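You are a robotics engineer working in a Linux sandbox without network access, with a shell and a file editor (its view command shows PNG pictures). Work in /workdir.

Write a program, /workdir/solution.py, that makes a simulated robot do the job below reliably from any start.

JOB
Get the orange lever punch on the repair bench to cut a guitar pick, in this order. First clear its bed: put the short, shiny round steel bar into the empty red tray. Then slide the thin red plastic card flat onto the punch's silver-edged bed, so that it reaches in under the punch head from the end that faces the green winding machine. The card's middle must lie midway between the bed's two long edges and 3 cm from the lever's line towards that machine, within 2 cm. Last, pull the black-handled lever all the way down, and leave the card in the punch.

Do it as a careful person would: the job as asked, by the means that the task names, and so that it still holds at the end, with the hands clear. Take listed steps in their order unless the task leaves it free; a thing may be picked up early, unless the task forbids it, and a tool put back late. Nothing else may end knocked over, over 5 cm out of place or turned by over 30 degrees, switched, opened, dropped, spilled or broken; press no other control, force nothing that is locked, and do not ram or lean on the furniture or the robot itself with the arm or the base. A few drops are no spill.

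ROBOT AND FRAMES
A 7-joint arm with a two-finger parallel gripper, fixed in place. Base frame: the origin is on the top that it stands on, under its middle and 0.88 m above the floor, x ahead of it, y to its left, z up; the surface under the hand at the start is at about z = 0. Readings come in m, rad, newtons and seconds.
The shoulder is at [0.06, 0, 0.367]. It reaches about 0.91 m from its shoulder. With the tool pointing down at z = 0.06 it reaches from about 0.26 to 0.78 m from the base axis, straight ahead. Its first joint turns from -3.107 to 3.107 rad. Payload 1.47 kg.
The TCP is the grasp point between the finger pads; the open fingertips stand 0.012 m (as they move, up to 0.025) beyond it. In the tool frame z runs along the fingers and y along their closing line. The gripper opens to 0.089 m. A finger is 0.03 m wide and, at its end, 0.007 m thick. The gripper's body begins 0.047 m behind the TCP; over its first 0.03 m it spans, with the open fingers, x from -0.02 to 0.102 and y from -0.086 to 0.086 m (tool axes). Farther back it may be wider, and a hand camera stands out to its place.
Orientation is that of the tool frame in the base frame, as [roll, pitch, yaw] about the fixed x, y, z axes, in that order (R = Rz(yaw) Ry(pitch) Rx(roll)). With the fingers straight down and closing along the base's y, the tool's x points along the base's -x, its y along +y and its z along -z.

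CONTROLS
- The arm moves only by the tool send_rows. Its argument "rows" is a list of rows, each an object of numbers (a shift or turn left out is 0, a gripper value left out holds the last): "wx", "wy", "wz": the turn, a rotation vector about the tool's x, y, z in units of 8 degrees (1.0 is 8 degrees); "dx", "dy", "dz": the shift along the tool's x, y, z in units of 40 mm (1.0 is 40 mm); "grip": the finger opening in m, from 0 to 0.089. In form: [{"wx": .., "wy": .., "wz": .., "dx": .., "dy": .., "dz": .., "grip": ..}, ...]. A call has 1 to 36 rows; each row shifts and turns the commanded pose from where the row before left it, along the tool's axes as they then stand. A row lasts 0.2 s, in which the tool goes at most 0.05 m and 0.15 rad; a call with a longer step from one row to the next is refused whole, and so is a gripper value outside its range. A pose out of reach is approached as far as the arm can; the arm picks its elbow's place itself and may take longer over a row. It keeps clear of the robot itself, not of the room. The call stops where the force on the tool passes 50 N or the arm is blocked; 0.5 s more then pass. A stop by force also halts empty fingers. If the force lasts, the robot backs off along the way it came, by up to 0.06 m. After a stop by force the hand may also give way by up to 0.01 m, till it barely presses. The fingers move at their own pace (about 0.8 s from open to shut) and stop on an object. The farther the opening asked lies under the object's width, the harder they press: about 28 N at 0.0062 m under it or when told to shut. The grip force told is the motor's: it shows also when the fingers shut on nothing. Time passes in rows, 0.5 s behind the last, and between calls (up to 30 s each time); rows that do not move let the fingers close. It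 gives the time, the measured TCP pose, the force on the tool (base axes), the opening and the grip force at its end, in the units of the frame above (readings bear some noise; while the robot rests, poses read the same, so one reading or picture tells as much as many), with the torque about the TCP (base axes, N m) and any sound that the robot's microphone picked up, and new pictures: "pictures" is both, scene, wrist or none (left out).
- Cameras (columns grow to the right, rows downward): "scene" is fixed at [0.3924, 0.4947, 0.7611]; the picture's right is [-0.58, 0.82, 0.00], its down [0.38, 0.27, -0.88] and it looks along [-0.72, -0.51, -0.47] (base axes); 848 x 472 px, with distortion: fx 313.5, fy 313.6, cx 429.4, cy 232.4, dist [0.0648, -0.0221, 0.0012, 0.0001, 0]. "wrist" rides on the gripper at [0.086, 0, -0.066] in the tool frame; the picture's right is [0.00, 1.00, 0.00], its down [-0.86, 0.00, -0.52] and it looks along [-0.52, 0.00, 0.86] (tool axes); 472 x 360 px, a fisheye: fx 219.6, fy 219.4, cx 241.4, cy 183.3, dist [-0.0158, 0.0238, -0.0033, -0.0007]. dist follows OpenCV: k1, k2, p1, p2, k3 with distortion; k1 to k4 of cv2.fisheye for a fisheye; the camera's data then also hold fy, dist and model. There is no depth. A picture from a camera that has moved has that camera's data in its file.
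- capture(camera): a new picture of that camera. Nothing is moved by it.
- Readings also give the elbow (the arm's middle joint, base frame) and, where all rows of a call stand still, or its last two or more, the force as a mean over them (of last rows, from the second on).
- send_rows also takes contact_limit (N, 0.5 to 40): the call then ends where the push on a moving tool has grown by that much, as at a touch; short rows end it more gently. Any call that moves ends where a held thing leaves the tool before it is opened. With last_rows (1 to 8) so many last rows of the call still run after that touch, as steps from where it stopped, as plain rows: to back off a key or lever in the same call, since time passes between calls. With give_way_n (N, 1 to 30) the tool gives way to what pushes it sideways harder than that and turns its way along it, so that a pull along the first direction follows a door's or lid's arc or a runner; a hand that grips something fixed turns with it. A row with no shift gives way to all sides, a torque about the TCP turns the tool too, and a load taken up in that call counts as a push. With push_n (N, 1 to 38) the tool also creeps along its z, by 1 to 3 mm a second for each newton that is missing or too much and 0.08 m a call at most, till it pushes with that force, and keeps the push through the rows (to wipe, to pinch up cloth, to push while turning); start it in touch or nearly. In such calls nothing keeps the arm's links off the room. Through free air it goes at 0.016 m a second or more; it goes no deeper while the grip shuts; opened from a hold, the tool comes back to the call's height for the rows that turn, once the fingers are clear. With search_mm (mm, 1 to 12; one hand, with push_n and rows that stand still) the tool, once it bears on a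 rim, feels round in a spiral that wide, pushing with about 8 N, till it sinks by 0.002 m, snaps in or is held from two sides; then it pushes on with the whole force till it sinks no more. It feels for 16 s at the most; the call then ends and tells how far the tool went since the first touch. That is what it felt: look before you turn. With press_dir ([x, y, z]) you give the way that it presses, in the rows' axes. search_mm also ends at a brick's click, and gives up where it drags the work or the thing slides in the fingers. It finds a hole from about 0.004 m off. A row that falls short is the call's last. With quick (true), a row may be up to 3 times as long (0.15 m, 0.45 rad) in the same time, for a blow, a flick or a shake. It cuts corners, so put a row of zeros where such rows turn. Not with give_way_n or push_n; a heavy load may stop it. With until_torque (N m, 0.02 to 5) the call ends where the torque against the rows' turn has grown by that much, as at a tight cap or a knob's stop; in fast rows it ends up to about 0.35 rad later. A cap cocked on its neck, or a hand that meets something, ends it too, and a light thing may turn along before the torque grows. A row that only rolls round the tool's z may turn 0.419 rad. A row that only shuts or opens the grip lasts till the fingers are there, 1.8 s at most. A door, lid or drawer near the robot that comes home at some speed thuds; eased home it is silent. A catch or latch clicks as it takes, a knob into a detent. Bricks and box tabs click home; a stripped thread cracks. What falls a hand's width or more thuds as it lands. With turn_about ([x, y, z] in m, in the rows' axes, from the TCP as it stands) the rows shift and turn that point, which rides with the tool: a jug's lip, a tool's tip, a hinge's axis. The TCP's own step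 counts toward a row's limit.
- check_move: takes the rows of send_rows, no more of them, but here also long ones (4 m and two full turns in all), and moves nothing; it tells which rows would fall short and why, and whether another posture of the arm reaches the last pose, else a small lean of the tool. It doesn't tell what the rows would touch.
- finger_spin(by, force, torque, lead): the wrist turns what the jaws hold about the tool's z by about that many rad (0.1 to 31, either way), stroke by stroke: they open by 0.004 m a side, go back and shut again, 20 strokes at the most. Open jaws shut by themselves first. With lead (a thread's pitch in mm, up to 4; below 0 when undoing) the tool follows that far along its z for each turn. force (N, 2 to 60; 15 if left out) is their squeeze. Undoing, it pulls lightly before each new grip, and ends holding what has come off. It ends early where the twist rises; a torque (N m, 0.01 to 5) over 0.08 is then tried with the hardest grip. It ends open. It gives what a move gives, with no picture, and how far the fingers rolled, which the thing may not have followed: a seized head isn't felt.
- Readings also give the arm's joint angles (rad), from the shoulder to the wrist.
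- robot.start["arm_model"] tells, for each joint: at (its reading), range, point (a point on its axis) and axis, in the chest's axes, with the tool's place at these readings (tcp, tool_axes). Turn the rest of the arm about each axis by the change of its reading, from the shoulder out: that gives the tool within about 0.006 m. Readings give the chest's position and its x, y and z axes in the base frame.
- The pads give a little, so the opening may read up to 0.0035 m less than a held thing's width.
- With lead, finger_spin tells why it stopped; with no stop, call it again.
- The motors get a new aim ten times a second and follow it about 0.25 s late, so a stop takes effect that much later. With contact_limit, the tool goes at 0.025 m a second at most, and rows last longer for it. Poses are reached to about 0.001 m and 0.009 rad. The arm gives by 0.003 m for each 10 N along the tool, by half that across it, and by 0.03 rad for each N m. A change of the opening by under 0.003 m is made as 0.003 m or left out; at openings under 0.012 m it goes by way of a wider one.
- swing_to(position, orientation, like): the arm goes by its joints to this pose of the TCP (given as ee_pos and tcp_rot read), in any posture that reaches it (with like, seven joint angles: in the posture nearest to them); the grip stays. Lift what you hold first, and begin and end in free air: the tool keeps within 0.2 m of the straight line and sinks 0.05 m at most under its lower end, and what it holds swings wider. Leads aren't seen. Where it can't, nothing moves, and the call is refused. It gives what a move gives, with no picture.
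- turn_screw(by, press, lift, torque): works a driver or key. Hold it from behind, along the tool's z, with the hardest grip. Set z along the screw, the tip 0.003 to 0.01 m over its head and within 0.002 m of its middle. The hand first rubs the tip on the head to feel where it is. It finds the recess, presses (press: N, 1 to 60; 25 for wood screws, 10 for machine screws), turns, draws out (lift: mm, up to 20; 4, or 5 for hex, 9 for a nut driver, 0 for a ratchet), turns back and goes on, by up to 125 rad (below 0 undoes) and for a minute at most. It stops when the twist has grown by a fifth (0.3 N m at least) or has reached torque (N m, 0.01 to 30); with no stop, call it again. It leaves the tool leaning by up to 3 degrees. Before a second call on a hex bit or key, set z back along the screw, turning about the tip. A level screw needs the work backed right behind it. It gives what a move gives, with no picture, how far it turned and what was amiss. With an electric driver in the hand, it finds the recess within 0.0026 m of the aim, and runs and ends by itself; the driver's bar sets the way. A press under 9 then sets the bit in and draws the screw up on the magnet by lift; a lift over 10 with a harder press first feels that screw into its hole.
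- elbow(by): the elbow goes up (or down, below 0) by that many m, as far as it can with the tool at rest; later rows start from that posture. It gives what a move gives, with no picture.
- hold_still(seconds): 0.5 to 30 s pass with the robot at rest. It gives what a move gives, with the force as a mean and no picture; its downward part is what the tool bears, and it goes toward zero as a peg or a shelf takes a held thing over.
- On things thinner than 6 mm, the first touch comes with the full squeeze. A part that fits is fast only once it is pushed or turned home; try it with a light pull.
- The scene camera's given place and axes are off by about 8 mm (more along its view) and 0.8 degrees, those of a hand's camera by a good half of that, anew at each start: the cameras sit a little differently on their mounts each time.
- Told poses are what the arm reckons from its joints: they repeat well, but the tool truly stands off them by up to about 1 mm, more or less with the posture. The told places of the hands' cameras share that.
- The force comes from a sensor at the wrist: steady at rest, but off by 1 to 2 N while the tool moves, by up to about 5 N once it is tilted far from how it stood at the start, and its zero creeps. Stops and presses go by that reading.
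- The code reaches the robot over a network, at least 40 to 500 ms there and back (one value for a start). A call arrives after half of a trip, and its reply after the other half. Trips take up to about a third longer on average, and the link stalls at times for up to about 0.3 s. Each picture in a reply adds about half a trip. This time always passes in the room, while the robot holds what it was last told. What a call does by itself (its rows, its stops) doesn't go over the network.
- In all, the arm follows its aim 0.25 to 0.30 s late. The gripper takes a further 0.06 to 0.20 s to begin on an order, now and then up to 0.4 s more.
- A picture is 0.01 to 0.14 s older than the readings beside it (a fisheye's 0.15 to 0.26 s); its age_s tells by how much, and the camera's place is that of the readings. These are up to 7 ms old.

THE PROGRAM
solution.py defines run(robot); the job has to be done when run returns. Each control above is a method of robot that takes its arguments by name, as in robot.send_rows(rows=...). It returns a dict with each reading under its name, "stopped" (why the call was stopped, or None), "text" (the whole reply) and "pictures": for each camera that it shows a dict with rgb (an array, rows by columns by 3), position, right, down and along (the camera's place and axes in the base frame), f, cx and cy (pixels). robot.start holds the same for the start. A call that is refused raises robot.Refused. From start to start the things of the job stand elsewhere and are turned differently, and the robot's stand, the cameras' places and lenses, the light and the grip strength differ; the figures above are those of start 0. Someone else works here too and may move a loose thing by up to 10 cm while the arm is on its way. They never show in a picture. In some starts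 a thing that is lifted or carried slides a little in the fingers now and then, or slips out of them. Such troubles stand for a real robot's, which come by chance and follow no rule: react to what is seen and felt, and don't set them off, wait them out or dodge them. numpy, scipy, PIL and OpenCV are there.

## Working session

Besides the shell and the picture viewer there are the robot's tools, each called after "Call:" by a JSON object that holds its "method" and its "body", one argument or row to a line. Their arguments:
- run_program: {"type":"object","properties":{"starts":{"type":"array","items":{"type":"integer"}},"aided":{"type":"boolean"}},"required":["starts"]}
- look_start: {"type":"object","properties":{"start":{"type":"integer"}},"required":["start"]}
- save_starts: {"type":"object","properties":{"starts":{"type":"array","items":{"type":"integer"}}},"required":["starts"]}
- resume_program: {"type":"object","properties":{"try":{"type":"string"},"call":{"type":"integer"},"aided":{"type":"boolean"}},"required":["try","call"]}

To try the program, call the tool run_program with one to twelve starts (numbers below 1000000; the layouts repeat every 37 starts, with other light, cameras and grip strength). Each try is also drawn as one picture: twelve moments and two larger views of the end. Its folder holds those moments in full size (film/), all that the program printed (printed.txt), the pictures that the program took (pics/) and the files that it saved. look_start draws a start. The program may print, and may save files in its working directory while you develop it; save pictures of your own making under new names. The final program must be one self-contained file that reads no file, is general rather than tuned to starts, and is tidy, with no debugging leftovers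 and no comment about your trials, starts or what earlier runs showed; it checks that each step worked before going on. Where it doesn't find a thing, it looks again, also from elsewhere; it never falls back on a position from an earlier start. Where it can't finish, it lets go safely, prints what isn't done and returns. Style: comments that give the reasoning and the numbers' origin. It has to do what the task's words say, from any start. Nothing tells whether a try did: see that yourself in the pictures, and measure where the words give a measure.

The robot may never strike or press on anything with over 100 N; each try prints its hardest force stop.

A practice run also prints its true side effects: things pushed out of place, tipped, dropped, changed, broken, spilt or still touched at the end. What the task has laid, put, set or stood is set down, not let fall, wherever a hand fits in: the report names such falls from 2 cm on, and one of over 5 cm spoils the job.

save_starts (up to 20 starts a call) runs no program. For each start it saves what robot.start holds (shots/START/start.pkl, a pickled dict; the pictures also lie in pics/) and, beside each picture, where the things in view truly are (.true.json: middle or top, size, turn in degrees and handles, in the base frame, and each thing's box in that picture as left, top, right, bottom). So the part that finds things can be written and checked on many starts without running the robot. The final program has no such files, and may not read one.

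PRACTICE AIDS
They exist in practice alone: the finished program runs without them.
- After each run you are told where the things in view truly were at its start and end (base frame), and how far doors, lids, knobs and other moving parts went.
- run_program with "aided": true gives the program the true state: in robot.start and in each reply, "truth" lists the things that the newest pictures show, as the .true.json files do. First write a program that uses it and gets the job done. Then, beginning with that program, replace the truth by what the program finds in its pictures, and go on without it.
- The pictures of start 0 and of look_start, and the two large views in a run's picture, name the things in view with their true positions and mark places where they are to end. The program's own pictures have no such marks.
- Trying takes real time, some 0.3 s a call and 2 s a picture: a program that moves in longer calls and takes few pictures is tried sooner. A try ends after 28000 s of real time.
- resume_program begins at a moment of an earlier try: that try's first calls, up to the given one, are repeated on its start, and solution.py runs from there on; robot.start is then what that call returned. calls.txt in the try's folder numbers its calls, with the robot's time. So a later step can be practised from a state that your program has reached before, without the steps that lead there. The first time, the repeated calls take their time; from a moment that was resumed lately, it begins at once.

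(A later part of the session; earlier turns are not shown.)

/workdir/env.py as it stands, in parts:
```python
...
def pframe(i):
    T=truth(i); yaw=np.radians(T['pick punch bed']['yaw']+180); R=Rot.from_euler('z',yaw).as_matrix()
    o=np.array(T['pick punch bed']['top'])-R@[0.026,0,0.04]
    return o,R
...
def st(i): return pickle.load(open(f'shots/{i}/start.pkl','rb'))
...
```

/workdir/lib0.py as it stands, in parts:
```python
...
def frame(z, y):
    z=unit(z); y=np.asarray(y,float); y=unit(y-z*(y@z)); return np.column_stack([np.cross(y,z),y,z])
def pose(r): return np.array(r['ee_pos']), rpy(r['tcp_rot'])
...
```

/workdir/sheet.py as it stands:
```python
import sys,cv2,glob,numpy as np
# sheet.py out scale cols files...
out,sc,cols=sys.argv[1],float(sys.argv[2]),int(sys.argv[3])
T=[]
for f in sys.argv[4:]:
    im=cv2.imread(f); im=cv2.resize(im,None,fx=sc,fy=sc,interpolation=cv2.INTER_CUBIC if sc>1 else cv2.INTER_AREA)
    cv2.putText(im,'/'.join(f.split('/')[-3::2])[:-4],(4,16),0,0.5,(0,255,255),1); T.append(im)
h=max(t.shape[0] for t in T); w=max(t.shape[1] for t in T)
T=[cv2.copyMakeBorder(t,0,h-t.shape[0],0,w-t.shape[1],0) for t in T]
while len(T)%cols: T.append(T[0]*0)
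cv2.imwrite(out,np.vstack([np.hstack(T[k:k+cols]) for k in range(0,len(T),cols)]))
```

View /workdir/v/a.png

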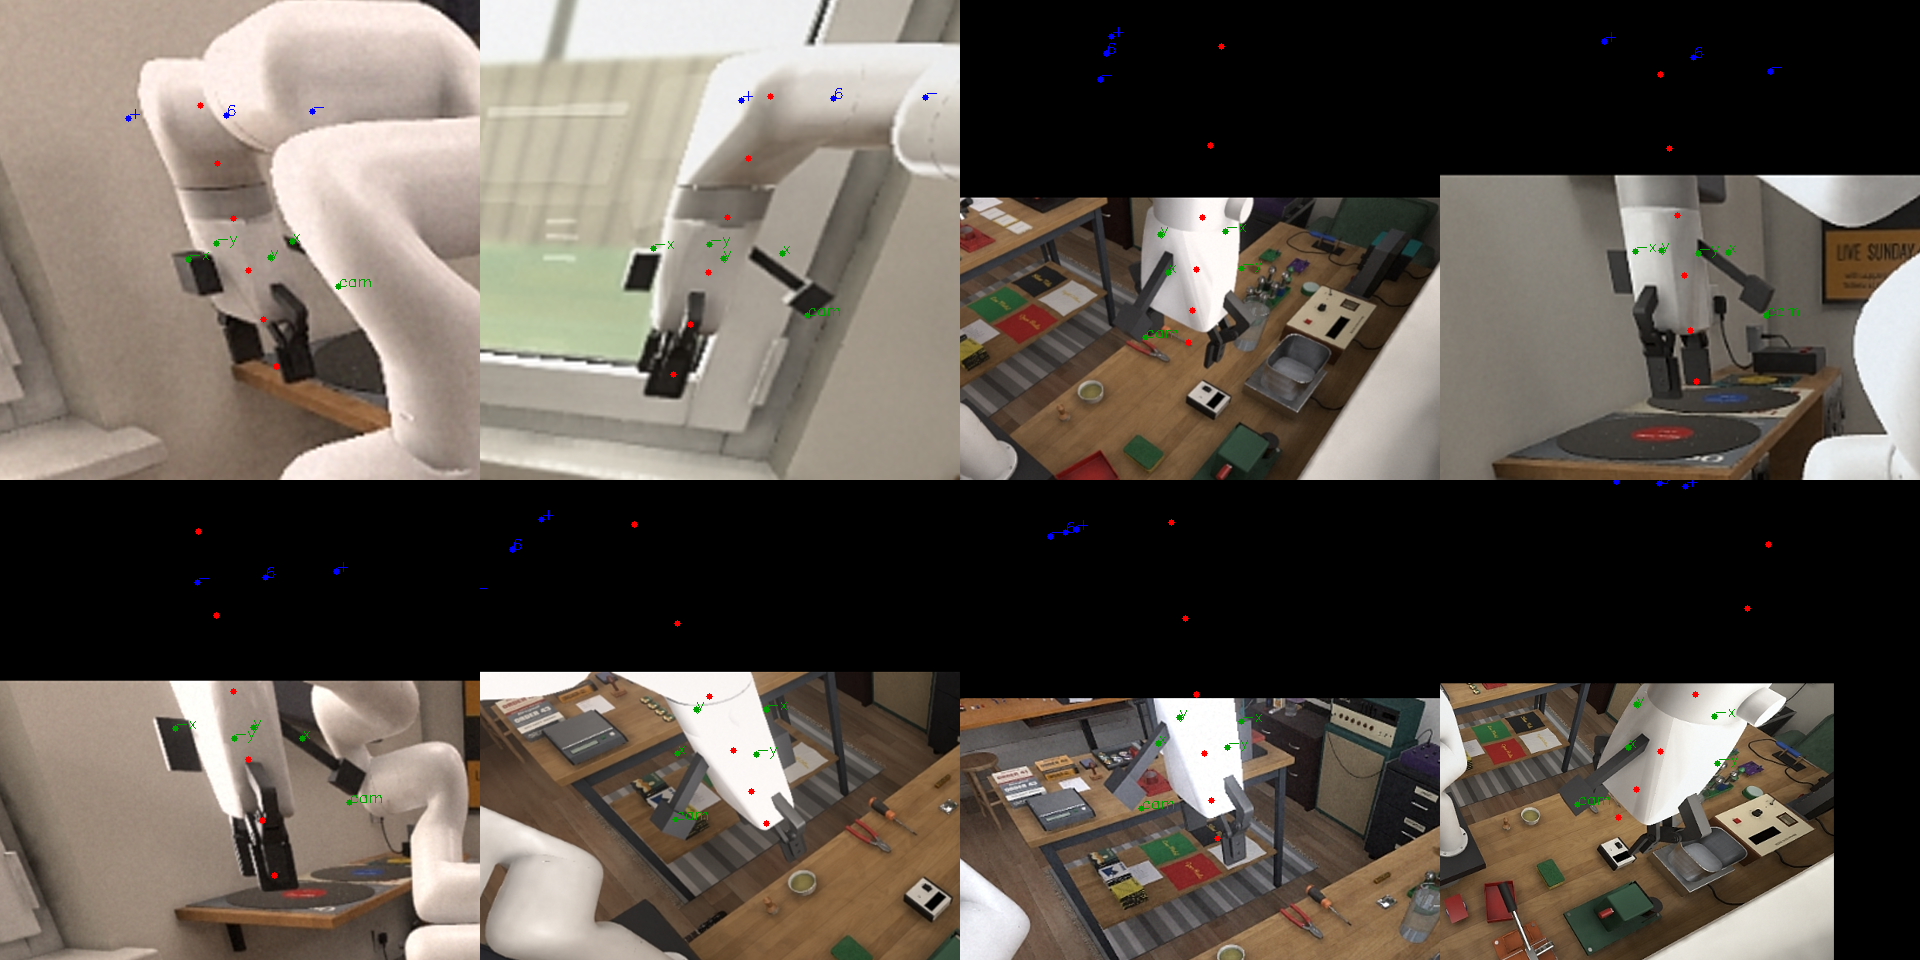

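```bash
cd /workdir; mkdir -p src; cat > src/a_geom.py <<'E'
import cv2
import numpy as np
from scipy.optimize import least_squares
from scipy.spatial.transform import Rotation

UP = np.array([0.0, 0.0, 1.0])


class Trouble(Exception):
    """A step that could not be done."""


# ---------------------------------------------------------------- geometry

def unit(v):
    v = np.asarray(v, float)
    return v / np.linalg.norm(v, axis=-1, keepdims=True)


def turn(axis, angle):
    return Rotation.from_rotvec(unit(axis) * angle).as_matrix()


def heading(angle):
    return np.array([np.cos(angle), np.sin(angle), 0.0])


def wrap(angle, period=2 * np.pi):
    return (angle + period / 2) % period - period / 2


def tool_axes(z, y):
    """Tool orientation with the fingers along z, closing as nearly as can be along y."""
    z = unit(z)
    y = unit(y - z * np.dot(y, z))
    return np.column_stack([np.cross(y, z), y, z])


class Place:
    """Where a thing stands: a point on the bench and a turn about the vertical."""

    def __init__(self, x, y, yaw):
        self.origin = np.array([x, y, 0.0])
        self.yaw = yaw
        self.axes = turn(UP, yaw)

    def to_base(self, local):
        return self.origin + np.asarray(local, float) @ self.axes.T

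    def to_local(self, point):
        return (np.asarray(point, float) - self.origin) @ self.axes

    def numbers(self):
        return np.array([self.origin[0], self.origin[1], self.yaw])

E
cat > src/c_model.py <<'E'

# ---------------------------------------------------------------- the robot's shape and the room's

def finger_reach(gap):
    """How far the fingertips stand beyond the TCP. Each finger rides on a 55 mm link,
    which gives the 12 mm (open) to 25 mm of the gripper's data."""
    return np.sqrt(0.055 ** 2 - (gap / 2 - 0.009) ** 2) - 0.030


def hand_balls(gap):
    """The hand as balls (x, y, z, radius) in the tool frame, sized from its pictures."""
    tip, balls = finger_reach(gap), []
    for side in (-1, 1):
        for x in (-0.011, 0.0, 0.011):
            for out, back, r in ((0.0035, 0.004, 0.004), (0.0035, 0.012, 0.004), (0.006, 0.023, 0.006),
                                 (0.008, 0.035, 0.008), (0.012, 0.047, 0.010), (0.026, 0.061, 0.008)):
                balls.append((x, side * (gap / 2 + out), tip - back, r))
        balls.append((0, side * (gap / 4 + 0.031), tip / 2 - 0.076, 0.013))
        for x in (-0.010, 0.010):
            balls += [(x, side * y, -0.056, 0.012) for y in (0.010, 0.026, 0.041)]
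        balls += [(0, side * 0.029, -0.075, 0.027), (0, side * 0.021, -0.100, 0.034),
                  (0, side * 0.012, -0.130, 0.040)]
        balls += [(0.088, side * 0.008, -0.078, 0.022), (-0.045, side * 0.010, -0.108, 0.024)]
    balls += [(0.060, 0, -0.100, 0.016), (0, 0, -0.170, 0.058), (0, 0, -0.210, 0.048), (0, 0, -0.245, 0.050)]
    return np.array(balls)


class Arm:
    """Kinematics from robot.start["arm_model"]; all methods take many postures at once."""

    def __init__(self, start):
        model, chest = start["arm_model"], np.array(start["chest axes"]).T
        self.rest = np.array(model["at"])
        self.low, self.high = np.array(model["range"]).T
        self.points = start["chest position"] + np.array(model["point"]) @ chest.T
        self.axes = unit(np.array(model["axis"]) @ chest.T)
        self.tcp = start["chest position"] + chest @ model["tcp"]
        self.tool = Rotation.from_matrix(chest @ np.array(model["tool_axes"]).T).as_matrix()

    def forward(self, q):
        """TCP, tool axes, and each joint's point and axis."""
        q = np.atleast_2d(q)
        rot, shift, points, axes = np.tile(np.eye(3), (len(q), 1, 1)), np.zeros((len(q), 3)), [], []
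        for point, axis, angle in zip(self.points, self.axes, (q - self.rest).T):
            points.append(rot @ point + shift)
            axes.append(rot @ axis)
            rot = rot @ Rotation.from_rotvec(angle[:, None] * axis).as_matrix()
            shift = points[-1] - rot @ point
        return rot @ self.tcp + shift, rot @ self.tool, np.stack(points, 1), np.stack(axes, 1)

    def solve(self, position, axes, seeds, rounds=40):
        """Damped least squares from each seed: the postures, and which of them reach the pose."""
        q = np.array(np.atleast_2d(seeds), float)
        for _ in range(rounds):
            tcp, tool, points, joint_axes = self.forward(q)
            miss = np.hstack([position - tcp,
                              0.3 * Rotation.from_matrix(axes @ tool.transpose(0, 2, 1)).as_rotvec()])
            reached = np.linalg.norm(miss, axis=1) < 5e-4
            if reached.all():
                break
            jac = np.concatenate([np.cross(joint_axes, tcp[:, None] - points), 0.3 * joint_axes], 2)
            gram = jac.transpose(0, 2, 1) @ jac + 1e-4 * np.eye(6)
            step = (jac @ np.linalg.solve(gram, miss[..., None]))[..., 0]
            step /= np.maximum(1, np.abs(step).max(1, keepdims=True) / 0.4)
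            q = np.clip(q + step, self.low, self.high)
        return q, reached

    def balls(self, q):
        """The links from the upper arm to the wrist as balls: centres and radii."""
        _, _, points, axes = self.forward(q)
        shoulder, elbow, wrist = points[:, 1], points[:, 3], points[:, 5]
        balls = [((shoulder + elbow) / 2, 0.09)]
        for side in (-1, 1):
            balls += [(elbow + side * 0.05 * axes[:, 3], 0.07),
                      (wrist - 0.27 * axes[:, 4] + side * 0.03 * axes[:, 3], 0.06),
                      (wrist - 0.07 * axes[:, 4] + side * 0.035 * axes[:, 5], 0.05),
                      (wrist + side * 0.04 * axes[:, 5], 0.05)]
        balls += [(wrist - back * axes[:, 4], 0.055) for back in (0.13, 0.2)]
        return np.stack([b[0] for b in balls], 1), np.array([b[1] for b in balls])

    def joint_room(self, q):
        return np.minimum(q - self.low, self.high - q).min(-1)


# The punch is bolted to the bench, so it and the furniture are given in the punch's own frame:
# origin on the bench under the bed's middle, x along the bed towards the winder, y towards the
# handle. Boxes are (x0, x1, y0, y1, z0, z1), measured in rectified pictures.
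FURNITURE = {
    "bench": (-0.80, 1.50, -0.16, 0.56, -0.04, 0.0),
    "wall": (-1.50, 1.50, -0.50, -0.16, -0.10, 1.50),
    "window sill": (-0.20, 1.20, -0.30, -0.10, 0.31, 0.355),
    "record shelf": (-1.20, -0.30, -0.16, 0.16, 0.36, 0.40),
    "turntable": (-0.80, -0.33, -0.16, 0.25, -0.10, 0.03),
    "winder foot": (0.165, 0.43, -0.06, 0.08, 0.0, 0.016),
    "winder": (0.26, 0.39, -0.04, 0.06, 0.0, 0.135),
    "winder crank": (0.205, 0.26, -0.005, 0.025, 0.075, 0.152),
    "small things": (0.15, 0.80, 0.10, 0.56, 0.0, 0.06),
    "punch foot": (-0.075, 0.075, -0.14, 0.10, 0.0, 0.016),
    "bed block": (-0.075, 0.075, -0.05, 0.04, 0.0, 0.040),
    "column": (-0.02, 0.02, -0.13, -0.05, 0.0, 0.125),
}
# The raised lever as rods (y0, z0, y1, z1, radius) in the plane x = 0.
LEVER = {
    "lever arm": (-0.11, 0.13, 0.01, 0.13, 0.0125),
    "punch head": (0.008, 0.125, 0.026, 0.091, 0.012),
    "lever rod": (0.01, 0.13, 0.105, 0.172, 0.008),
    "handle": (0.105, 0.172, 0.182, 0.207, 0.015),
}
# The plate that carries the arm, and the camera mast on it, in the base frame.
STAND = {"stand": (-0.14, 0.145, -0.135, 0.20, 0.0, 0.10), "column of the arm": (0.0, 0.12, -0.06, 0.06, 0.1, 0.3)}


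def box_distance(points, box):
    beyond = np.maximum(np.array(box[::2]) - points, points - np.array(box[1::2]))
    return np.linalg.norm(np.maximum(beyond, 0), axis=-1) + np.minimum(beyond.max(-1), 0)


def rod_distance(points, a, b):
    along = np.clip((points - a) @ (b - a) / np.dot(b - a, b - a), 0, 1)
    return np.linalg.norm(points - a - along[..., None] * (b - a), axis=-1)


class Room:
    """Clearance between the robot and what stands around the punch."""

    def __init__(self, punch):
        self.punch = punch
        self.loose = {}   # name: (Place, box)

    def distances(self, centres, radii, skip=()):
        """For each obstacle, the least gap to any of the balls."""
        local, gaps = self.punch.to_local(centres), {}
        for name, box in FURNITURE.items():
            gaps[name] = box_distance(local, box)
        for name, (y0, z0, y1, z1, radius) in LEVER.items():
            gaps[name] = rod_distance(local, np.array([0, y0, z0]), np.array([0, y1, z1])) - radius
        for name, box in STAND.items():
            gaps[name] = box_distance(centres, box)
        for name, (place, box) in self.loose.items():
            gaps[name] = box_distance(place.to_local(centres), box)
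        return {name: (gap - radii).min(-1) for name, gap in gaps.items() if name not in skip}

    def clearance(self, centres, radii, skip=()):
        return np.min(list(self.distances(centres, radii, skip).values()), 0)

    def hand_clearance(self, tcp, axes, balls, skip=()):
        centres = np.asarray(tcp)[..., None, :] + balls[:, :3] @ np.swapaxes(axes, -1, -2)
        return self.clearance(centres, balls[:, 3], skip)

E
cat > k1.py <<'E'
exec(open('src/a_geom.py').read()+open('src/c_model.py').read())
from env import st,pframe
rng=np.random.default_rng(0)
def show(name,arm,room,p,R,g):
    seeds=rng.uniform(arm.low,arm.high,(200,7)); seeds[:,1]=np.abs(seeds[:,1])*0.6
    q,ok=arm.solve(p,R,seeds,60); q=q[ok]
    hb=hand_balls(g); d=room.distances(p+hb[:,:3]@R.T,hb[:,3]); ds=sorted(d.items(),key=lambda t:t[1])[:3]
    print(' ',name,'hand',[(k,round(float(v),3)) for k,v in ds],'n',len(q))
    if not len(q): return
    c=room.clearance(*arm.balls(q),skip=('column of the arm',)); jr=arm.joint_room(q)
    el=arm.forward(q)[2][:,3,2]
    sc=np.minimum(c,0.05)*10+np.minimum(jr,0.4)+0.3*el
    for k in np.argsort(-sc)[:1]: print('      ',np.round(q[k],2),'clr %.3f jr %.2f elbow z %.2f'%(c[k],jr[k],el[k]))
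for i in (1,2,5,3,11):
    s=st(i); arm=Arm(s); o,Rp=pframe(i); P=Place(o[0],o[1],np.arctan2(Rp[1,0],Rp[0,0])); room=Room(P)
    print('start',i,np.round(s['joint angles'],2))
    for gam in(32.6,0):
      for sg in(1,-1):
        al=np.radians(30); h=heading(np.radians(90-gam)); z=h*np.cos(al)-UP*np.sin(al); R=tool_axes(z,sg*UP); g=0.022
        tip=np.array([-.14,.24,0.011])-h*0.035; up=R[:,1]*sg
        show(f'pick g{gam} y{sg}',arm,room,P.to_base(tip+up*g/2-z*finger_reach(g)),P.axes@R,g)
      break
    for sg in(1,-1):
        al=np.radians(15); h=heading(np.radians(180+32.6)); z=h*np.cos(al)-UP*np.sin(al); R=tool_axes(z,sg*UP); g=0.001
        tip=np.array([.058,0,0.058])-h*0.035
        show(f'lay y{sg}',arm,room,P.to_base(tip-z*finger_reach(g)),P.axes@R,g)
E
python3 k1.py
```

```text
start 1 [-1.14 -0.01  0.    1.53  0.    1.62  2.  ]
  pick g32.6 y1 hand [('bench', 0.006), ('turntable', 0.039), ('stand', 0.077)] n 93
       [-1.06  1.01 -0.7   2.07  0.79  1.57  1.25] clr 0.051 jr 1.05 elbow z 0.49
  pick g32.6 y-1 hand [('bench', 0.006), ('punch foot', 0.053), ('bed block', 0.057)] n 78
       [-1.04  1.03 -0.73  2.07  0.81  1.59 -1.91] clr 0.053 jr 1.03 elbow z 0.48
  lay y1 hand [('winder crank', -0.024), ('small things', -0.017), ('winder', 0.004)] n 62
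       [-0.57  1.11  0.06  1.5  -1.07  1.6   1.12] clr 0.064 jr 0.95 elbow z 0.45
  lay y-1 hand [('small things', -0.017), ('winder crank', -0.001), ('winder', 0.004)] n 47
       [-0.58  1.11  0.08  1.5  -1.09  1.62 -2.01] clr 0.064 jr 0.95 elbow z 0.45
start 2 [-1.29 -0.2   0.04  1.77  0.01  1.57  1.9 ]
  pick g32.6 y1 hand [('bench', 0.006), ('turntable', 0.039), ('stand', 0.077)] n 88
       [-1.1   1.11 -0.8   2.01  0.78  1.63  1.14] clr 0.064 jr 0.95 elbow z 0.46
  pick g32.6 y-1 hand [('bench', 0.006), ('punch foot', 0.053), ('bed block', 0.057)] n 94
       [ 1.95 -1.03  2.44  2.02  0.7   1.56 -1.93] clr 0.054 jr 0.61 elbow z 0.48
  lay y1 hand [('winder crank', -0.024), ('small things', -0.017), ('winder', 0.004)] n 87
       [-0.58  1.01  0.01  1.71 -1.09  1.5   1.19] clr 0.061 jr 1.05 elbow z 0.48
  lay y-1 hand [('small things', -0.017), ('winder crank', -0.001), ('winder', 0.004)] n 66
       [-0.54  1.01 -0.05  1.71 -1.05  1.47 -1.97] clr 0.061 jr 1.05 elbow z 0.48
start 5 [-0.71 -0.18 -0.14  1.83 -0.02  1.49  2.3 ]
  pick g32.6 y1 hand [('bench', 0.006), ('turntable', 0.039), ('stand', 0.077)] n 89
       [-1.36  1.03 -0.65  1.96  0.58  1.54  1.2 ] clr 0.053 jr 1.03 elbow z 0.48
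  pick g32.6 y-1 hand [('bench', 0.006), ('punch foot', 0.053), ('bed block', 0.057)] n 86
       [-1.37  1.02 -0.64  1.96  0.57  1.53 -1.93] clr 0.053 jr 1.04 elbow z 0.48
  lay y1 hand [('winder crank', -0.024), ('small things', -0.017), ('winder', 0.004)] n 93
       [-0.63  0.94 -0.01  1.88 -1.15  1.43  1.26] clr 0.056 jr 1.12 elbow z 0.50
  lay y-1 hand [('small things', -0.017), ('winder crank', -0.001), ('winder', 0.004)] n 86
       [-0.7   0.94  0.07  1.87 -1.19  1.47 -1.86] clr 0.055 jr 1.12 elbow z 0.50
start 3 [ 1.08 -0.72 -0.36  2.01 -0.24  1.81 -2.39]
  pick g32.6 y1 hand [('bench', 0.006), ('turntable', 0.039), ('stand', 0.045)] n 99
       [-0.14  1.   -0.75  2.23  0.88  1.54  1.18] clr 0.056 jr 0.93 elbow z 0.49
  pick g32.6 y-1 hand [('bench', 0.006), ('punch foot', 0.053), ('bed block', 0.057)] n 100
       [-0.19  0.96 -0.71  2.23  0.84  1.5  -1.93] clr 0.051 jr 0.92 elbow z 0.50
  lay y1 hand [('winder crank', -0.024), ('small things', -0.017), ('winder', 0.004)] n 66
       [ 0.34  1.1   0.01  1.52 -0.96  1.61  1.14] clr 0.063 jr 0.96 elbow z 0.45
  lay y-1 hand [('small things', -0.017), ('winder crank', -0.001), ('winder', 0.004)] n 51
       [ 0.35  1.1  -0.    1.53 -0.95  1.6  -2.  ] clr 0.063 jr 0.96 elbow z 0.45
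start 11 [-1.34 -0.96  0.56  2.09  0.48  1.9   2.31]
  pick g32.6 y1 hand [('bench', 0.006), ('turntable', 0.039), ('stand', 0.067)] n 102
       [ 0.74  0.95 -0.72  2.31  0.95  1.5   1.23] clr 0.050 jr 0.85 elbow z 0.51
  pick g32.6 y-1 hand [('bench', 0.006), ('punch foot', 0.053), ('bed block', 0.057)] n 107
       [-2.39 -0.95  2.42  2.31  0.95  1.51 -1.92] clr 0.051 jr 0.64 elbow z 0.51
  lay y1 hand [('winder crank', -0.024), ('small things', -0.017), ('winder', 0.004)] n 59
       [ 1.2   1.19  0.    1.34 -0.9   1.69  1.09] clr 0.065 jr 0.87 elbow z 0.43
  lay y-1 hand [('small things', -0.017), ('winder crank', -0.001), ('winder', 0.004)] n 46
       [ 1.15  1.19  0.07  1.34 -0.95  1.72 -2.04] clr 0.065 jr 0.87 elbow z 0.43
```

```bash
cd /workdir; sed -i 's/"small things": (0.15, 0.80, 0.10, 0.56, 0.0, 0.06),/"small things": (0.16, 0.80, 0.16, 0.56, 0.0, 0.035),/' src/c_model.py
cat > src/d_motion.py <<'E'

# ---------------------------------------------------------------- moving

class Hand:
    """Moves the arm: short straight moves by rows, long ones by checked paths of the joints."""

    def __init__(self, robot):
        self.robot = robot
        self.now = robot.start
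        self.arm = Arm(robot.start)
        self.room = None
        self.opening = robot.start["finger_gap"]
        self.load = np.zeros((0, 4))   # balls of the held thing, tool frame
        self.random = np.random.default_rng(0)

    @property
    def tcp(self):
        return np.array(self.now["ee_pos"])

    @property
    def axes(self):
        return Rotation.from_euler("xyz", self.now["tcp_rot"]).as_matrix()

    @property
    def joints(self):
        return np.array(self.now["joint angles"])

    @property
    def force(self):
        return np.array(self.now["ft_force"])

    def follow(self, poses, speed=0.15, **options):
        """Go through poses (tcp, axes[, opening]) at that speed in m/s. Returns why it stopped, or None."""
        rows, here, axes = [], self.tcp, self.axes
        for target, target_axes, *opening in poses:
            spin = Rotation.from_matrix(axes.T @ target_axes).as_rotvec()
            # A row lasts 0.2 s; a radian of turn counts as 0.3 m, the length of the hand.
            count = int(max(np.linalg.norm(target - here), 0.3 * np.linalg.norm(spin)) / (0.2 * speed)) + 1
            if opening:
                self.opening = opening[0]
            for _ in range(count):
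                shift = axes.T @ (target - here) / count
                values = [*(shift / 0.04), *(spin / count / np.radians(8)), self.opening]
                rows.append(dict(zip(("dx", "dy", "dz", "wx", "wy", "wz", "grip"), map(float, values))))
                axes = axes @ Rotation.from_rotvec(spin / count).as_matrix()
            here = target
        for first in range(0, len(rows), 36):
            self.now = self.robot.send_rows(rows=rows[first:first + 36], **options)
            LOG(self, 'follow', here, axes)
            if self.now["stopped"]:
                return self.now["stopped"]
        return None

    def grip(self, opening):
        self.opening = opening
        self.now = self.robot.send_rows(rows=[{"grip": float(opening)}])
        LOG(self, 'grip')

    def look(self):
        return self.robot.capture(camera="wrist")["pictures"]["wrist"]

    def balls(self, opening=None):
        return np.vstack([hand_balls(self.now["finger_gap"] if opening is None else opening), self.load])

    def arm_clearance(self, q):
        return self.room.clearance(*self.arm.balls(q), skip=("column of the arm",))

    def clearance(self, q):
        tcp, axes, _, _ = self.arm.forward(q)
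        return np.minimum(self.arm_clearance(q), self.room.hand_clearance(tcp, axes, self.balls()))

    def posture(self, poses, count=48):
        """The posture for the first pose from which the others follow best, and its cost (inf if none).
        Elbow-up seeds facing the pose keep the arm in one family of postures through the job."""
        target = poses[0][0] - self.arm.points[0]
        seeds = self.random.uniform([-1.0, -0.2, -1.2, 1.6, -1.2, 0.9, -2.8], [1.0, 1.1, 1.2, 2.5, 1.2, 1.8, 2.8],
                                    (count, 7))
        seeds[:, 0] += np.arctan2(target[1], target[0]) - 0.5 * seeds[:, 2]
        seeds[0] = self.joints
        q, first, cost = seeds, None, np.zeros(count)
        for target, axes, *_ in poses:
            q, reached = self.arm.solve(target, axes, q)
            first = q if first is None else first
            gap, room = self.arm_clearance(q), self.arm.joint_room(q)
            trouble = 60 * np.maximum(0, 0.05 - gap) + 8 * np.maximum(0, 0.45 - room) + 0.4 * q[:, 2] ** 2
            cost = np.maximum(cost, np.where(reached & (gap > 0.005) & (room > 0.08), trouble, np.inf))
        cost = cost + 0.15 * np.linalg.norm(first - self.joints, axis=1)
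        return first[np.argmin(cost)], cost.min()

    def route(self, goal):
        """Corners of a path of the joints to the goal that keeps clear of the room."""
        start = self.joints
        ends = self.clearance(np.array([start, goal]))

        def shortfall(a, b):
            q = a + np.linspace(0, 1, int(np.abs(b - a).max() / 0.05) + 2)[:, None] * (b - a)
            # 35 mm is asked for, but near the ends only what the ends themselves have.
            wanted = np.minimum(0.035, np.minimum(ends[0] - 0.002 + 0.03 * np.abs(q - start).max(1),
                                                  ends[1] - 0.002 + 0.03 * np.abs(q - goal).max(1)))
            return (wanted - self.clearance(q)).max()

        if shortfall(start, goal) <= 0:
            return [goal]
        for spread in (0.2, 0.4, 0.7):
            vias = start + self.random.uniform(0.15, 0.85, (150, 1)) * (goal - start)
            vias = vias + self.random.normal(0, spread, vias.shape) * [1, 1, 0.5, 1, 0.5, 1, 0.5]
            vias = vias[(self.arm.joint_room(vias) > 0.1) & (self.clearance(vias) > 0.06)]
            length = np.linalg.norm(vias - start, axis=1) + np.linalg.norm(vias - goal, axis=1)
            for via in vias[np.argsort(length)][:50]:
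                if shortfall(start, via) <= 0 and shortfall(via, goal) <= 0:
                    return [via, goal]
        raise Trouble("no clear way for the arm")

    def travel(self, poses):
        """Go to the first pose, in a posture that suits the poses after it. Returns why it stopped, or None."""
        goal, cost = self.posture(poses)
        if not np.isfinite(cost):
            raise Trouble("a pose is out of reach")
        for corner in self.route(goal):
            start = self.joints
            # Short swings, so that the arm's own path is the one that was checked.
            hops = int(np.abs((corner - start)[:6]).max() / 0.7) + 1
            for share in np.arange(1, hops + 1) / hops:
                q = start + share * (corner - start)
                tcp, axes, _, _ = self.arm.forward(q)
                self.now = self.robot.swing_to(position=tcp[0].tolist(), like=q.tolist(),
                                               orientation=Rotation.from_matrix(axes[0]).as_euler("xyz").tolist())
                LOG(self, 'swing', tcp[0], axes[0], q)
                if self.now["stopped"]:
                    return self.now["stopped"]
        return self.follow(poses[:1])

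E
cat > src/log.py <<'E'

def LOG(hand, what, p=None, R=None, q=None):
    n = hand.now
    s = f"[{n['clock']:6.1f}] {what:6s} tcp(local) {np.round(hand.room.punch.to_local(hand.tcp) if hand.room else hand.tcp, 4)}"
    if p is not None:
        s += f" err {np.round((hand.tcp - p) * 1000, 1)} {Rotation.from_matrix(hand.axes.T @ R).magnitude():.3f}"
    s += f" F {n['ft_force']} gap {n['finger_gap']} gf {n['grasp_force']} q {np.round(hand.joints, 2)}"
    if q is not None:
        s += f" dq {np.abs(q - hand.joints).max():.2f}"
    if n['stopped']:
        s += f" STOP {n['stopped']}"
    extra = [l for l in n['text'].split('\n') if l.split(':')[0] not in ('clock','ee_pos','tcp_rot','ft_force','ft_torque','finger_gap','grasp_force','joint angles','elbow','chest position','chest axes',"joints allow a turn about the tool's z of")]
    print(s, *extra)

E
cat > src/t1.py <<'E'
TRUE = {}
def note(hand, pics='both'):
    r = hand.robot.send_rows(rows=[{}], pictures=pics); hand.now = r
    for t in r.get('truth', []):
        TRUE[t['name']] = t
        if t['name'] in ('steel tone bar', 'celluloid blank', 'guitar polish tin', 'reject tray'):
            print('    truth', t['name'], np.round(hand.room.punch.to_local(t['centre']), 3), t.get('size'), t.get('yaw'), 'tilt', t.get('tilt'), t.get('foot_top_z'))
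        if t['name'] == 'pick punch lever': print('    truth lever', t['now'])

def lip_pose(lip, ahead, slope, gap, side):
    z = ahead * np.cos(slope) - UP * np.sin(slope)
    axes = tool_axes(z, side * UP)
    return lip + side * axes[:, 1] * gap / 2 - z * finger_reach(gap), axes, gap

def run(robot):
    hand = Hand(robot)
    for t in robot.start['truth']: TRUE[t['name']] = t
    yaw = np.radians(TRUE['pick punch bed']['yaw'] + 180)
    o = np.array(TRUE['pick punch bed']['top']) - 0.026 * heading(yaw)
    P = Place(o[0], o[1], yaw); room = hand.room = Room(P)
    U, V = P.axes[:, 0], P.axes[:, 1]
    hand.grip(0.04)
    hand.travel([(P.to_base([0.09, 0.0, 0.2]), tool_axes(-UP, -V))])
    note(hand)
    # bar
    c = np.array(TRUE['steel tone bar']['centre']); d = heading(np.radians(TRUE['steel tone bar']['yaw']))
    d = d if d @ U > 0 else -d
    z = unit(-UP - 0.35 * d); R = tool_axes(z, np.cross(d, UP))
    tip = c + 0.006 * d; tip[2] = 0.047
    p = tip - z * finger_reach(0.02)
    print('clr', sorted(room.distances(p + hand_balls(0.04)[:, :3] @ R.T, hand_balls(0.04)[:, 3]).items(), key=lambda t: t[1])[:3])
    hand.follow([(p - 0.06 * z, R)])
    note(hand)
    hand.follow([(p, R)], 0.06)
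    hand.grip(0.0)
    note(hand)
    hand.follow([(p + 0.008 * UP, R), (p + 0.008 * UP + 0.04 * U, R), (p + 0.1 * UP + 0.06 * U, R)], 0.08)
    note(hand)
    t = np.array(TRUE['reject tray']['centre']); t[2] = 0.015
    q = t + p - c
    hand.travel([(q + 0.1 * UP, R), (q, R)])
    hand.follow([(q + 0.015 * UP, R)], 0.1)
    hand.follow([(q - 0.01 * UP, R)], 0.025, contact_limit=4)
    note(hand)
    hand.grip(0.035)
    hand.follow([(q + 0.12 * UP, R)])
    note(hand)
    # card
    hand.grip(0.022)
    card = np.array(TRUE['celluloid blank']['centre']); card[2] = 0
    S = 1
    lip = lambda back, z, slope, gap: lip_pose(card - back * V + z * UP, V, np.radians(slope), gap, S)
    hand.travel([lip(0.07, 0.08, 30, 0.022), lip(0.06, 0.01, 30, 0.022)])
    note(hand)
    hand.follow([lip(0.055, 0.02, 30, 0.022)], 0.08)
    hand.follow([lip(0.055, 0.0, 30, 0.022)], 0.02, contact_limit=3)
    hand.follow([lip(0.055, 0.010, 30, 0.022)], 0.05)
    hand.follow([lip(0.033, 0.010, 30, 0.022)], 0.03)
    note(hand)
    hand.follow([lip(0.033, 0.022, 27, 0.022), lip(0.032, 0.040, 19, 0.022)], 0.04)
    note(hand)
    hand.follow([lip(0.032, 0.040, 19, 0.015), lip(0.032, 0.040, 19, 0.008), lip(0.032, 0.040, 19, 0.0)], 0.02)
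    hand.grip(0.0)
    note(hand)
    hand.follow([lip(0.04, 0.12, 25, 0.0)], 0.08)
    note(hand)
E
cat > mk.sh <<'E'
#!/bin/sh
cd /workdir; cat src/a_geom.py src/c_model.py src/log.py src/d_motion.py "$@" > solution.py
E
chmod +x mk.sh; ./mk.sh src/t1.py
```

```text
(no output)
```

Call:
{"method": "run_program", "body": {
  "starts": [4],
  "aided": true
}}

```text
start 4: the program crashed; ended at 34 s after 21 calls; force stops 0; side effects: none; picture: runs/005_start4/film.png
truly, at the start (base frame, m): steel tone bar middle [0.273, -0.436, 0.05], turned -14.0 degrees; reject tray middle [0.424, -0.078, 0.015], turned 82.0 degrees; celluloid blank middle [0.1, -0.2, 0.022], turned -90.0 degrees; pick punch bed top [0.266, -0.44, 0.04], turned 180.0 degrees; pick punch lever middle [0.24, -0.385, 0.155], turned to -0.0 degrees (shut 0.0, open 27.0); pickup winder crank middle [0.478, -0.43, 0.122], turned to 0.0 degrees (shut 0.0, open 360.0)
truly, at the end (base frame, m): steel tone bar middle [0.418, -0.076, 0.014], turned -14.0 degrees; reject tray middle [0.424, -0.078, 0.015], turned 82.0 degrees; celluloid blank middle [0.1, -0.2, 0.022], turned -90.0 degrees; pick punch bed top [0.266, -0.44, 0.04], turned 180.0 degrees; pick punch lever middle [0.24, -0.385, 0.155], turned to -0.0 degrees (shut 0.0, open 27.0); felt dauber middle [0.39, 0.045, 0.029], turned -90.0 degrees; sponge middle [0.44, -0.22, 0.016]; oil dish middle [0.5, 0.045, 0.013], turned -90.0 degrees; guitar tuner power switch middle [0.718, -0.229, 0.039], turned to -0.0 degrees (shut 0.0, open 24.0); guitar tuner middle [0.7, -0.25, 0.019], turned 180.0 degrees; pickup winder crank middle [0.478, -0.43, 0.122], turned to 0.0 degrees (shut 0.0, open 360.0); pliers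 middle [0.752, 0.034, 0.008], turned -90.0 degrees; guitar polish tin middle [0.1, -0.2, 0.011], turned -90.0 degrees; pickup bobbin middle [0.618, -0.42, 0.1], turned to -0.0 degrees (shut 0.0, open 360.0)
truly, parts that move: pick punch lever turns from 0 (shut) to 27 (open) degrees: -0 at the start, -0 to -0 on the way, -0 at the end; pickup winder crank turns from 0 (shut) to 360 (open) degrees: 0 at the start, 0 to 0 on the way, 0 at the end; pickup bobbin turns from 0 (shut) to 360 (open) degrees: -0 at the start, -0 to -0 on the way, -0 at the end; guitar tuner power switch turns from 0 (shut) to 24 (open) degrees: -0 at the start, -0 to -0 on the way, -0 at the end
gap 0.0221 gf 28.2 q [-0.28  0.53  0.06  2.21 -0.04  0.74  0.05]
[  27.2] follow tcp(local) [0.1994 0.3584 0.0496] err [ 1.6 -0.2 24. ] 0.004 F [0.0, -0.3, -0.7] gap 0.0221 gf 27.8 q [-0.28  0.53  0.06  2.21 -0.04  0.74  0.05] STOP stopped in row 3: the force on the tool changed by as much as was asked; the commanded pose now lies on the row's line, as far along as the tool got stopped in row 3: the force on the tool changed by as much as was asked; the commanded pose now lies on the row's line, as far along as the tool got
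    truth steel tone bar [0.179 0.363 0.019] [0.07, 0.022, 0.02] -14.0 tilt 5 [0.006, 0.032]
    truth reject tray [0.184 0.362 0.015] [0.13, 0.1, 0.03] 82.0 tilt 0 [0.0, 0.03]
    truth celluloid blank [-0.14   0.24   0.022] [0.086, 0.055, 0.001] -90.0 tilt 0 [0.021, 0.022]
    truth lever -0.0
    truth guitar polish tin [-0.14   0.24   0.011] [0.066, 0.066, 0.021] -90.0 tilt 0 [0.0, 0.021]
[  29.9] grip   tcp(local) [0.1992 0.3583 0.0501] F [0.0, -0.1, 0.0] gap 0.0352 gf 0.2 q [-0.28  0.53  0.06  2.22 -0.03  0.73  0.04] mean force: [0.06, -0.27, -0.22]
[  31.5] follow tcp(local) [0.1966 0.3597 0.1551] err [-1.2  1.1 -0.5] 0.006 F [0.1, -0.3, -0.1] gap 0.0352 gf 0.1 q [-0.28  0.26  0.07  2.23 -0.01  0.99  0.04]
    truth steel tone bar [0.178 0.364 0.014] [0.07, 0.022, 0.02] -14.0 tilt 0 [0.004, 0.024]
    truth reject tray [0.184 0.362 0.015] [0.13, 0.1, 0.03] 82.0 tilt 0 [0.0, 0.03]
    truth celluloid blank [-0.14   0.24   0.022] [0.086, 0.055, 0.001] -90.0 tilt 0 [0.021, 0.022]
    truth lever -0.0
    truth guitar polish tin [-0.14   0.24   0.011] [0.066, 0.066, 0.021] -90.0 tilt 0 [0.0, 0.021]
[  34.0] grip   tcp(local) [0.1975 0.3593 0.1552] F [0.0, -0.2, -0.1] gap 0.0221 gf 0.1 q [-0.28  0.26  0.07  2.23 -0.01  1.    0.04] mean force: [0.14, -0.31, -0.02]
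Traceback (most recent call last):
  File "solution.py", line 403, in run
    hand.travel([lip(0.07, 0.08, 30, 0.022), lip(0.06, 0.01, 30, 0.022)])
    ~~~~~~~~~~~^^^^^^^^^^^^^^^^^^^^^^^^^^^^^^^^^^^^^^^^^^^^^^^^^^^^^^^^^^
  File "solution.py", line 337, in travel
    for corner in self.route(goal):
                  ~~~~~~~~~~^^^^^^
  File "solution.py", line 330, in route
    raise Trouble("no clear way for the arm")
<run_path>.Trouble: no clear way for the arm
```

```bash
cd /workdir; grep -v "truth \(rej\|cell\|lever\|guit\)" runs/005_start4/printed.txt | cut -c1-260 | head -24; python3 sheet.py v/a.png 1 4 $(ls runs/005_start4/pics/*wrist.png | tail -n +2)
```

```text
[   1.3] grip   tcp(local) [0.1092 0.2057 0.4928] F [0.1, 0.0, -0.1] gap 0.04 gf 0.1 q [-0.67 -0.33 -0.01  1.9  -0.    1.57  2.46] mean force: [0.01, 0.01, -0.01]
[   4.3] swing  tcp(local) [0.1311 0.084  0.3575] err [ 0.2 -0.7  0.1] 0.003 F [0.0, -0.2, 0.1] gap 0.04 gf 0.1 q [-0.78 -0.   -0.07  1.96 -0.01  1.19  0.72] dq 0.07
[   7.2] swing  tcp(local) [ 0.0896 -0.0003  0.2   ] err [-0.4 -0.3  0. ] 0.000 F [0.3, 0.3, 0.4] gap 0.04 gf 0.1 q [-1.05  0.31  0.04  2.03 -0.02  0.8  -1.01] dq 0.01
[   8.2] follow tcp(local) [0.0903 0.001  0.1998] err [ 0.3  1.  -0.2] 0.003 F [0.0, 0.0, 0.2] gap 0.04 gf 0.1 q [-1.05  0.31  0.04  2.03 -0.02  0.8  -1.  ]
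    truth steel tone bar [0.033 0.004 0.05 ] [0.07, 0.022, 0.02] -14.0 tilt 0 [0.04, 0.06]
clr [('bed block', np.float64(0.004181837137528965)), ('column', np.float64(0.010357260220984047)), ('lever arm', np.float64(0.021320976231472204))]
[  11.3] follow tcp(local) [ 0.0663 -0.0051  0.1274] err [ 0.2 -0.9  0.2] 0.002 F [0.3, -0.3, -0.1] gap 0.04 gf 0.1 q [-0.9   0.59 -0.09  1.81 -0.21  1.   -0.6 ]
    truth steel tone bar [0.033 0.004 0.05 ] [0.07, 0.022, 0.02] -14.0 tilt 0 [0.04, 0.06]
[  14.6] follow tcp(local) [0.0458 0.0002 0.0708] err [-1.  -0.4  0.2] 0.002 F [0.2, -0.2, 0.0] gap 0.04 gf 0.0 q [-0.92  0.67 -0.1   1.88 -0.22  0.85 -0.6 ]
[  16.0] grip   tcp(local) [0.0463 0.0006 0.0707] F [0.1, -0.4, 0.2] gap 0.0221 gf 27.6 q [-0.91  0.67 -0.11  1.88 -0.22  0.86 -0.59] mean force: [0.16, -0.29, 0.07]
    truth steel tone bar [0.033 0.004 0.05 ] [0.07, 0.022, 0.02] -14.0 tilt 0 [0.04, 0.06]
[  20.1] follow tcp(local) [0.1071 0.0011 0.1703] err [ 0.3  0.5 -0.3] 0.005 F [0.0, 0.0, -0.8] gap 0.0221 gf 27.9 q [-0.84  0.57 -0.08  1.7  -0.18  1.14 -0.58]
    truth steel tone bar [0.088 0.005 0.14 ] [0.07, 0.022, 0.02] -14.0 tilt 5 [0.127, 0.153]
[  23.1] swing  tcp(local) [0.1974 0.3594 0.1356] err [-0.4  0.8  0. ] 0.003 F [0.0, -0.5, -0.7] gap 0.0221 gf 28.5 q [-0.29  0.3   0.08  2.23 -0.01  0.94  0.04] dq 0.02
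[  24.1] follow tcp(local) [0.1978 0.3578 0.1353] err [-0.  -0.8 -0.3] 0.002 F [-0.2, -0.4, -0.6] gap 0.0221 gf 27.2 q [-0.29  0.3   0.08  2.23 -0.02  0.94  0.04]
[  25.9] follow tcp(local) [0.1997 0.3584 0.0512] err [ 1.9 -0.2  0.6] 0.003 F [0.7, 0.1, 1.1] gap 0.0221 gf 28.2 q [-0.28  0.53  0.06  2.21 -0.04  0.74  0.05]
[  27.2] follow tcp(local) [0.1994 0.3584 0.0496] err [ 1.6 -0.2 24. ] 0.004 F [0.0, -0.3, -0.7] gap 0.0221 gf 27.8 q [-0.28  0.53  0.06  2.21 -0.04  0.74  0.05] STOP stopped in row 3: the force on the tool changed by as much as was asked; the commanded pose n
    truth steel tone bar [0.179 0.363 0.019] [0.07, 0.022, 0.02] -14.0 tilt 5 [0.006, 0.032]
[  29.9] grip   tcp(local) [0.1992 0.3583 0.0501] F [0.0, -0.1, 0.0] gap 0.0352 gf 0.2 q [-0.28  0.53  0.06  2.22 -0.03  0.73  0.04] mean force: [0.06, -0.27, -0.22]
[  31.5] follow tcp(local) [0.1966 0.3597 0.1551] err [-1.2  1.1 -0.5] 0.006 F [0.1, -0.3, -0.1] gap 0.0352 gf 0.1 q [-0.28  0.26  0.07  2.23 -0.01  0.99  0.04]
    truth steel tone bar [0.178 0.364 0.014] [0.07, 0.022, 0.02] -14.0 tilt 0 [0.004, 0.024]
[  34.0] grip   tcp(local) [0.1975 0.3593 0.1552] F [0.0, -0.2, -0.1] gap 0.0221 gf 0.1 q [-0.28  0.26  0.07  2.23 -0.01  1.    0.04] mean force: [0.14, -0.31, -0.02]
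Traceback (most recent call last):
```

View /workdir/v/a.png

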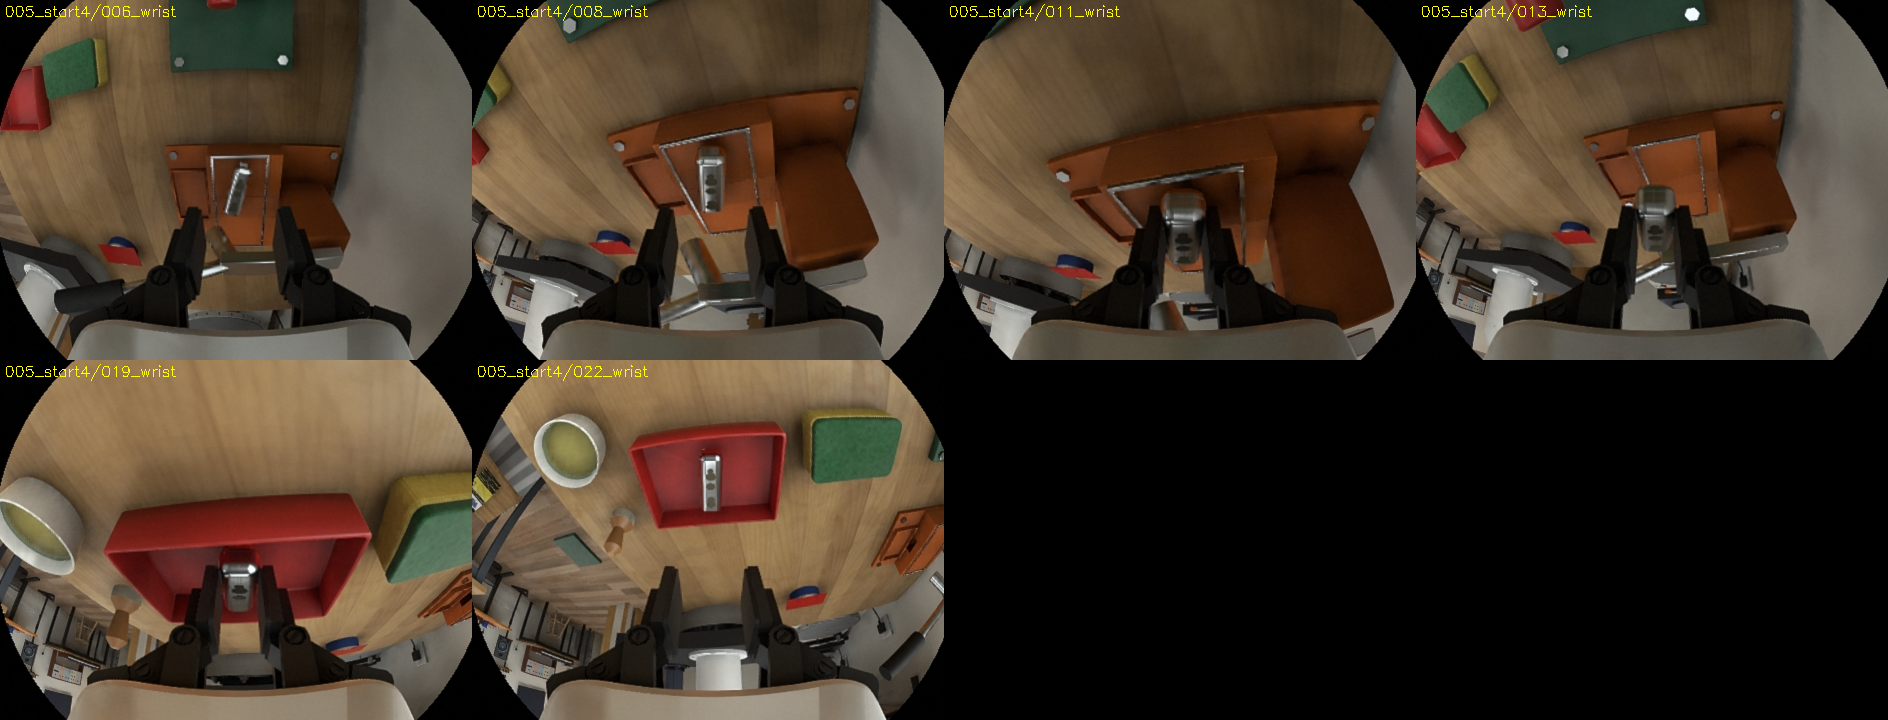

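```bash
cd /workdir; python3 - <<'E'
s=open('src/d_motion.py').read()
a=s.index("        if shortfall(start, goal) <= 0:"); b=s.index("    def travel")
s=s[:a]+'''        if shortfall(start, goal) <= 0:
            return [goal]
        # A roadmap of free postures near the direct way; its edges are checked only when wanted.
        for spread in (0.25, 0.4, 0.6):
            nodes = start + np.clip(self.random.uniform(-0.3, 1.3, (500, 1)), 0, 1) * (goal - start)
            nodes += self.random.normal(0, spread, nodes.shape) * [1, 1, 0.5, 1, 0.5, 1, 0.5]
            nodes = nodes[(self.arm.joint_room(nodes) > 0.1) & (self.clearance(nodes) > 0.06)]
            nodes = np.vstack([start, goal, nodes[:120]])
            length = np.linalg.norm((nodes[:, None] - nodes) * [1, 1, 1, 1, 0.7, 0.7, 0.4], axis=2) ** 1.2 + 0.15
            checked = set()
            while len(checked) < 600:
                _, before = dijkstra(length, indices=0, return_predecessors=True)
                path = [1]
                while before[path[0]] >= 0:
                    path.insert(0, before[path[0]])
                if path[0] != 0:
                    break
                for a, b in zip(path, path[1:]):
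                    if (a, b) not in checked:
                        checked.add((a, b))
                        if shortfall(nodes[a], nodes[b]) > 0:
                            length[a, b] = length[b, a] = 0
                            break
                else:
                    return list(nodes[path[1:]])
        raise Trouble("no clear way for the arm")

'''+s[b:]
s=s.replace("rows, here, axes = [], self.tcp, self.axes","rows, (here, axes) = [], self.aim")
s=s.replace('''            LOG(self, 'follow', here, axes)
            if self.now["stopped"]:
                return self.now["stopped"]
''','''            LOG(self, 'follow', here, axes)
            if self.now["stopped"]:
                self.aim = self.tcp, self.axes
                return self.now["stopped"]
        self.aim = here, axes
''')
s=s.replace('''                if self.now["stopped"]:
                    return self.now["stopped"]
        return self.follow(poses[:1])''','''                if self.now["stopped"]:
                    self.aim = self.tcp, self.axes
                    return self.now["stopped"]
                self.aim = tcp[0], axes[0]
        return None''')
s=s.replace("        self.room = None\n","        self.room = None\n        self.aim = self.tcp, self.axes   # the commanded pose, from which rows start\n")
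open('src/d_motion.py','w').write(s)
s=open('src/a_geom.py').read()
s=s.replace("from scipy.spatial","from scipy.sparse.csgraph import dijkstra\nfrom scipy.spatial")
open('src/a_geom.py','w').write(s)
s=open('src/log.py').read()
s=s.replace("""f" STOP {n['stopped']}\"""","""f" STOP {n['stopped'][:90]}\"""").replace("'chest axes',","'chest axes','mean force',").replace("if l.split(':')[0] not in","if l!=n['stopped'] and l.split(':')[0] not in")
open('src/log.py','w').write(s)
s=open('src/t1.py').read()
s=s.replace("0.033, 0.010","0.035, 0.010").replace("0.033, 0.022","0.035, 0.022").replace("lip(0.032, 0.040, 19","lip(0.033, 0.040, 18")
s=s.replace("print('    truth', t['name'], np.round(hand.room.punch.to_local(t['centre']), 3), t.get('size'),","if t != OLD.get(t['name']): print('    truth', t['name'], np.round(hand.room.punch.to_local(t['centre']), 3),").replace("if t['name'] == 'pick punch lever': print('    truth lever', t['now'])","if t['name'] == 'pick punch lever' and t != OLD.get(t['name']): print('    truth lever', t['now'])\n        OLD[t['name']] = t").replace("TRUE = {}","TRUE = {}; OLD = {}")
open('src/t1.py','w').write(s)
E
./mk.sh src/t1.py
```

```text
(no output)
```

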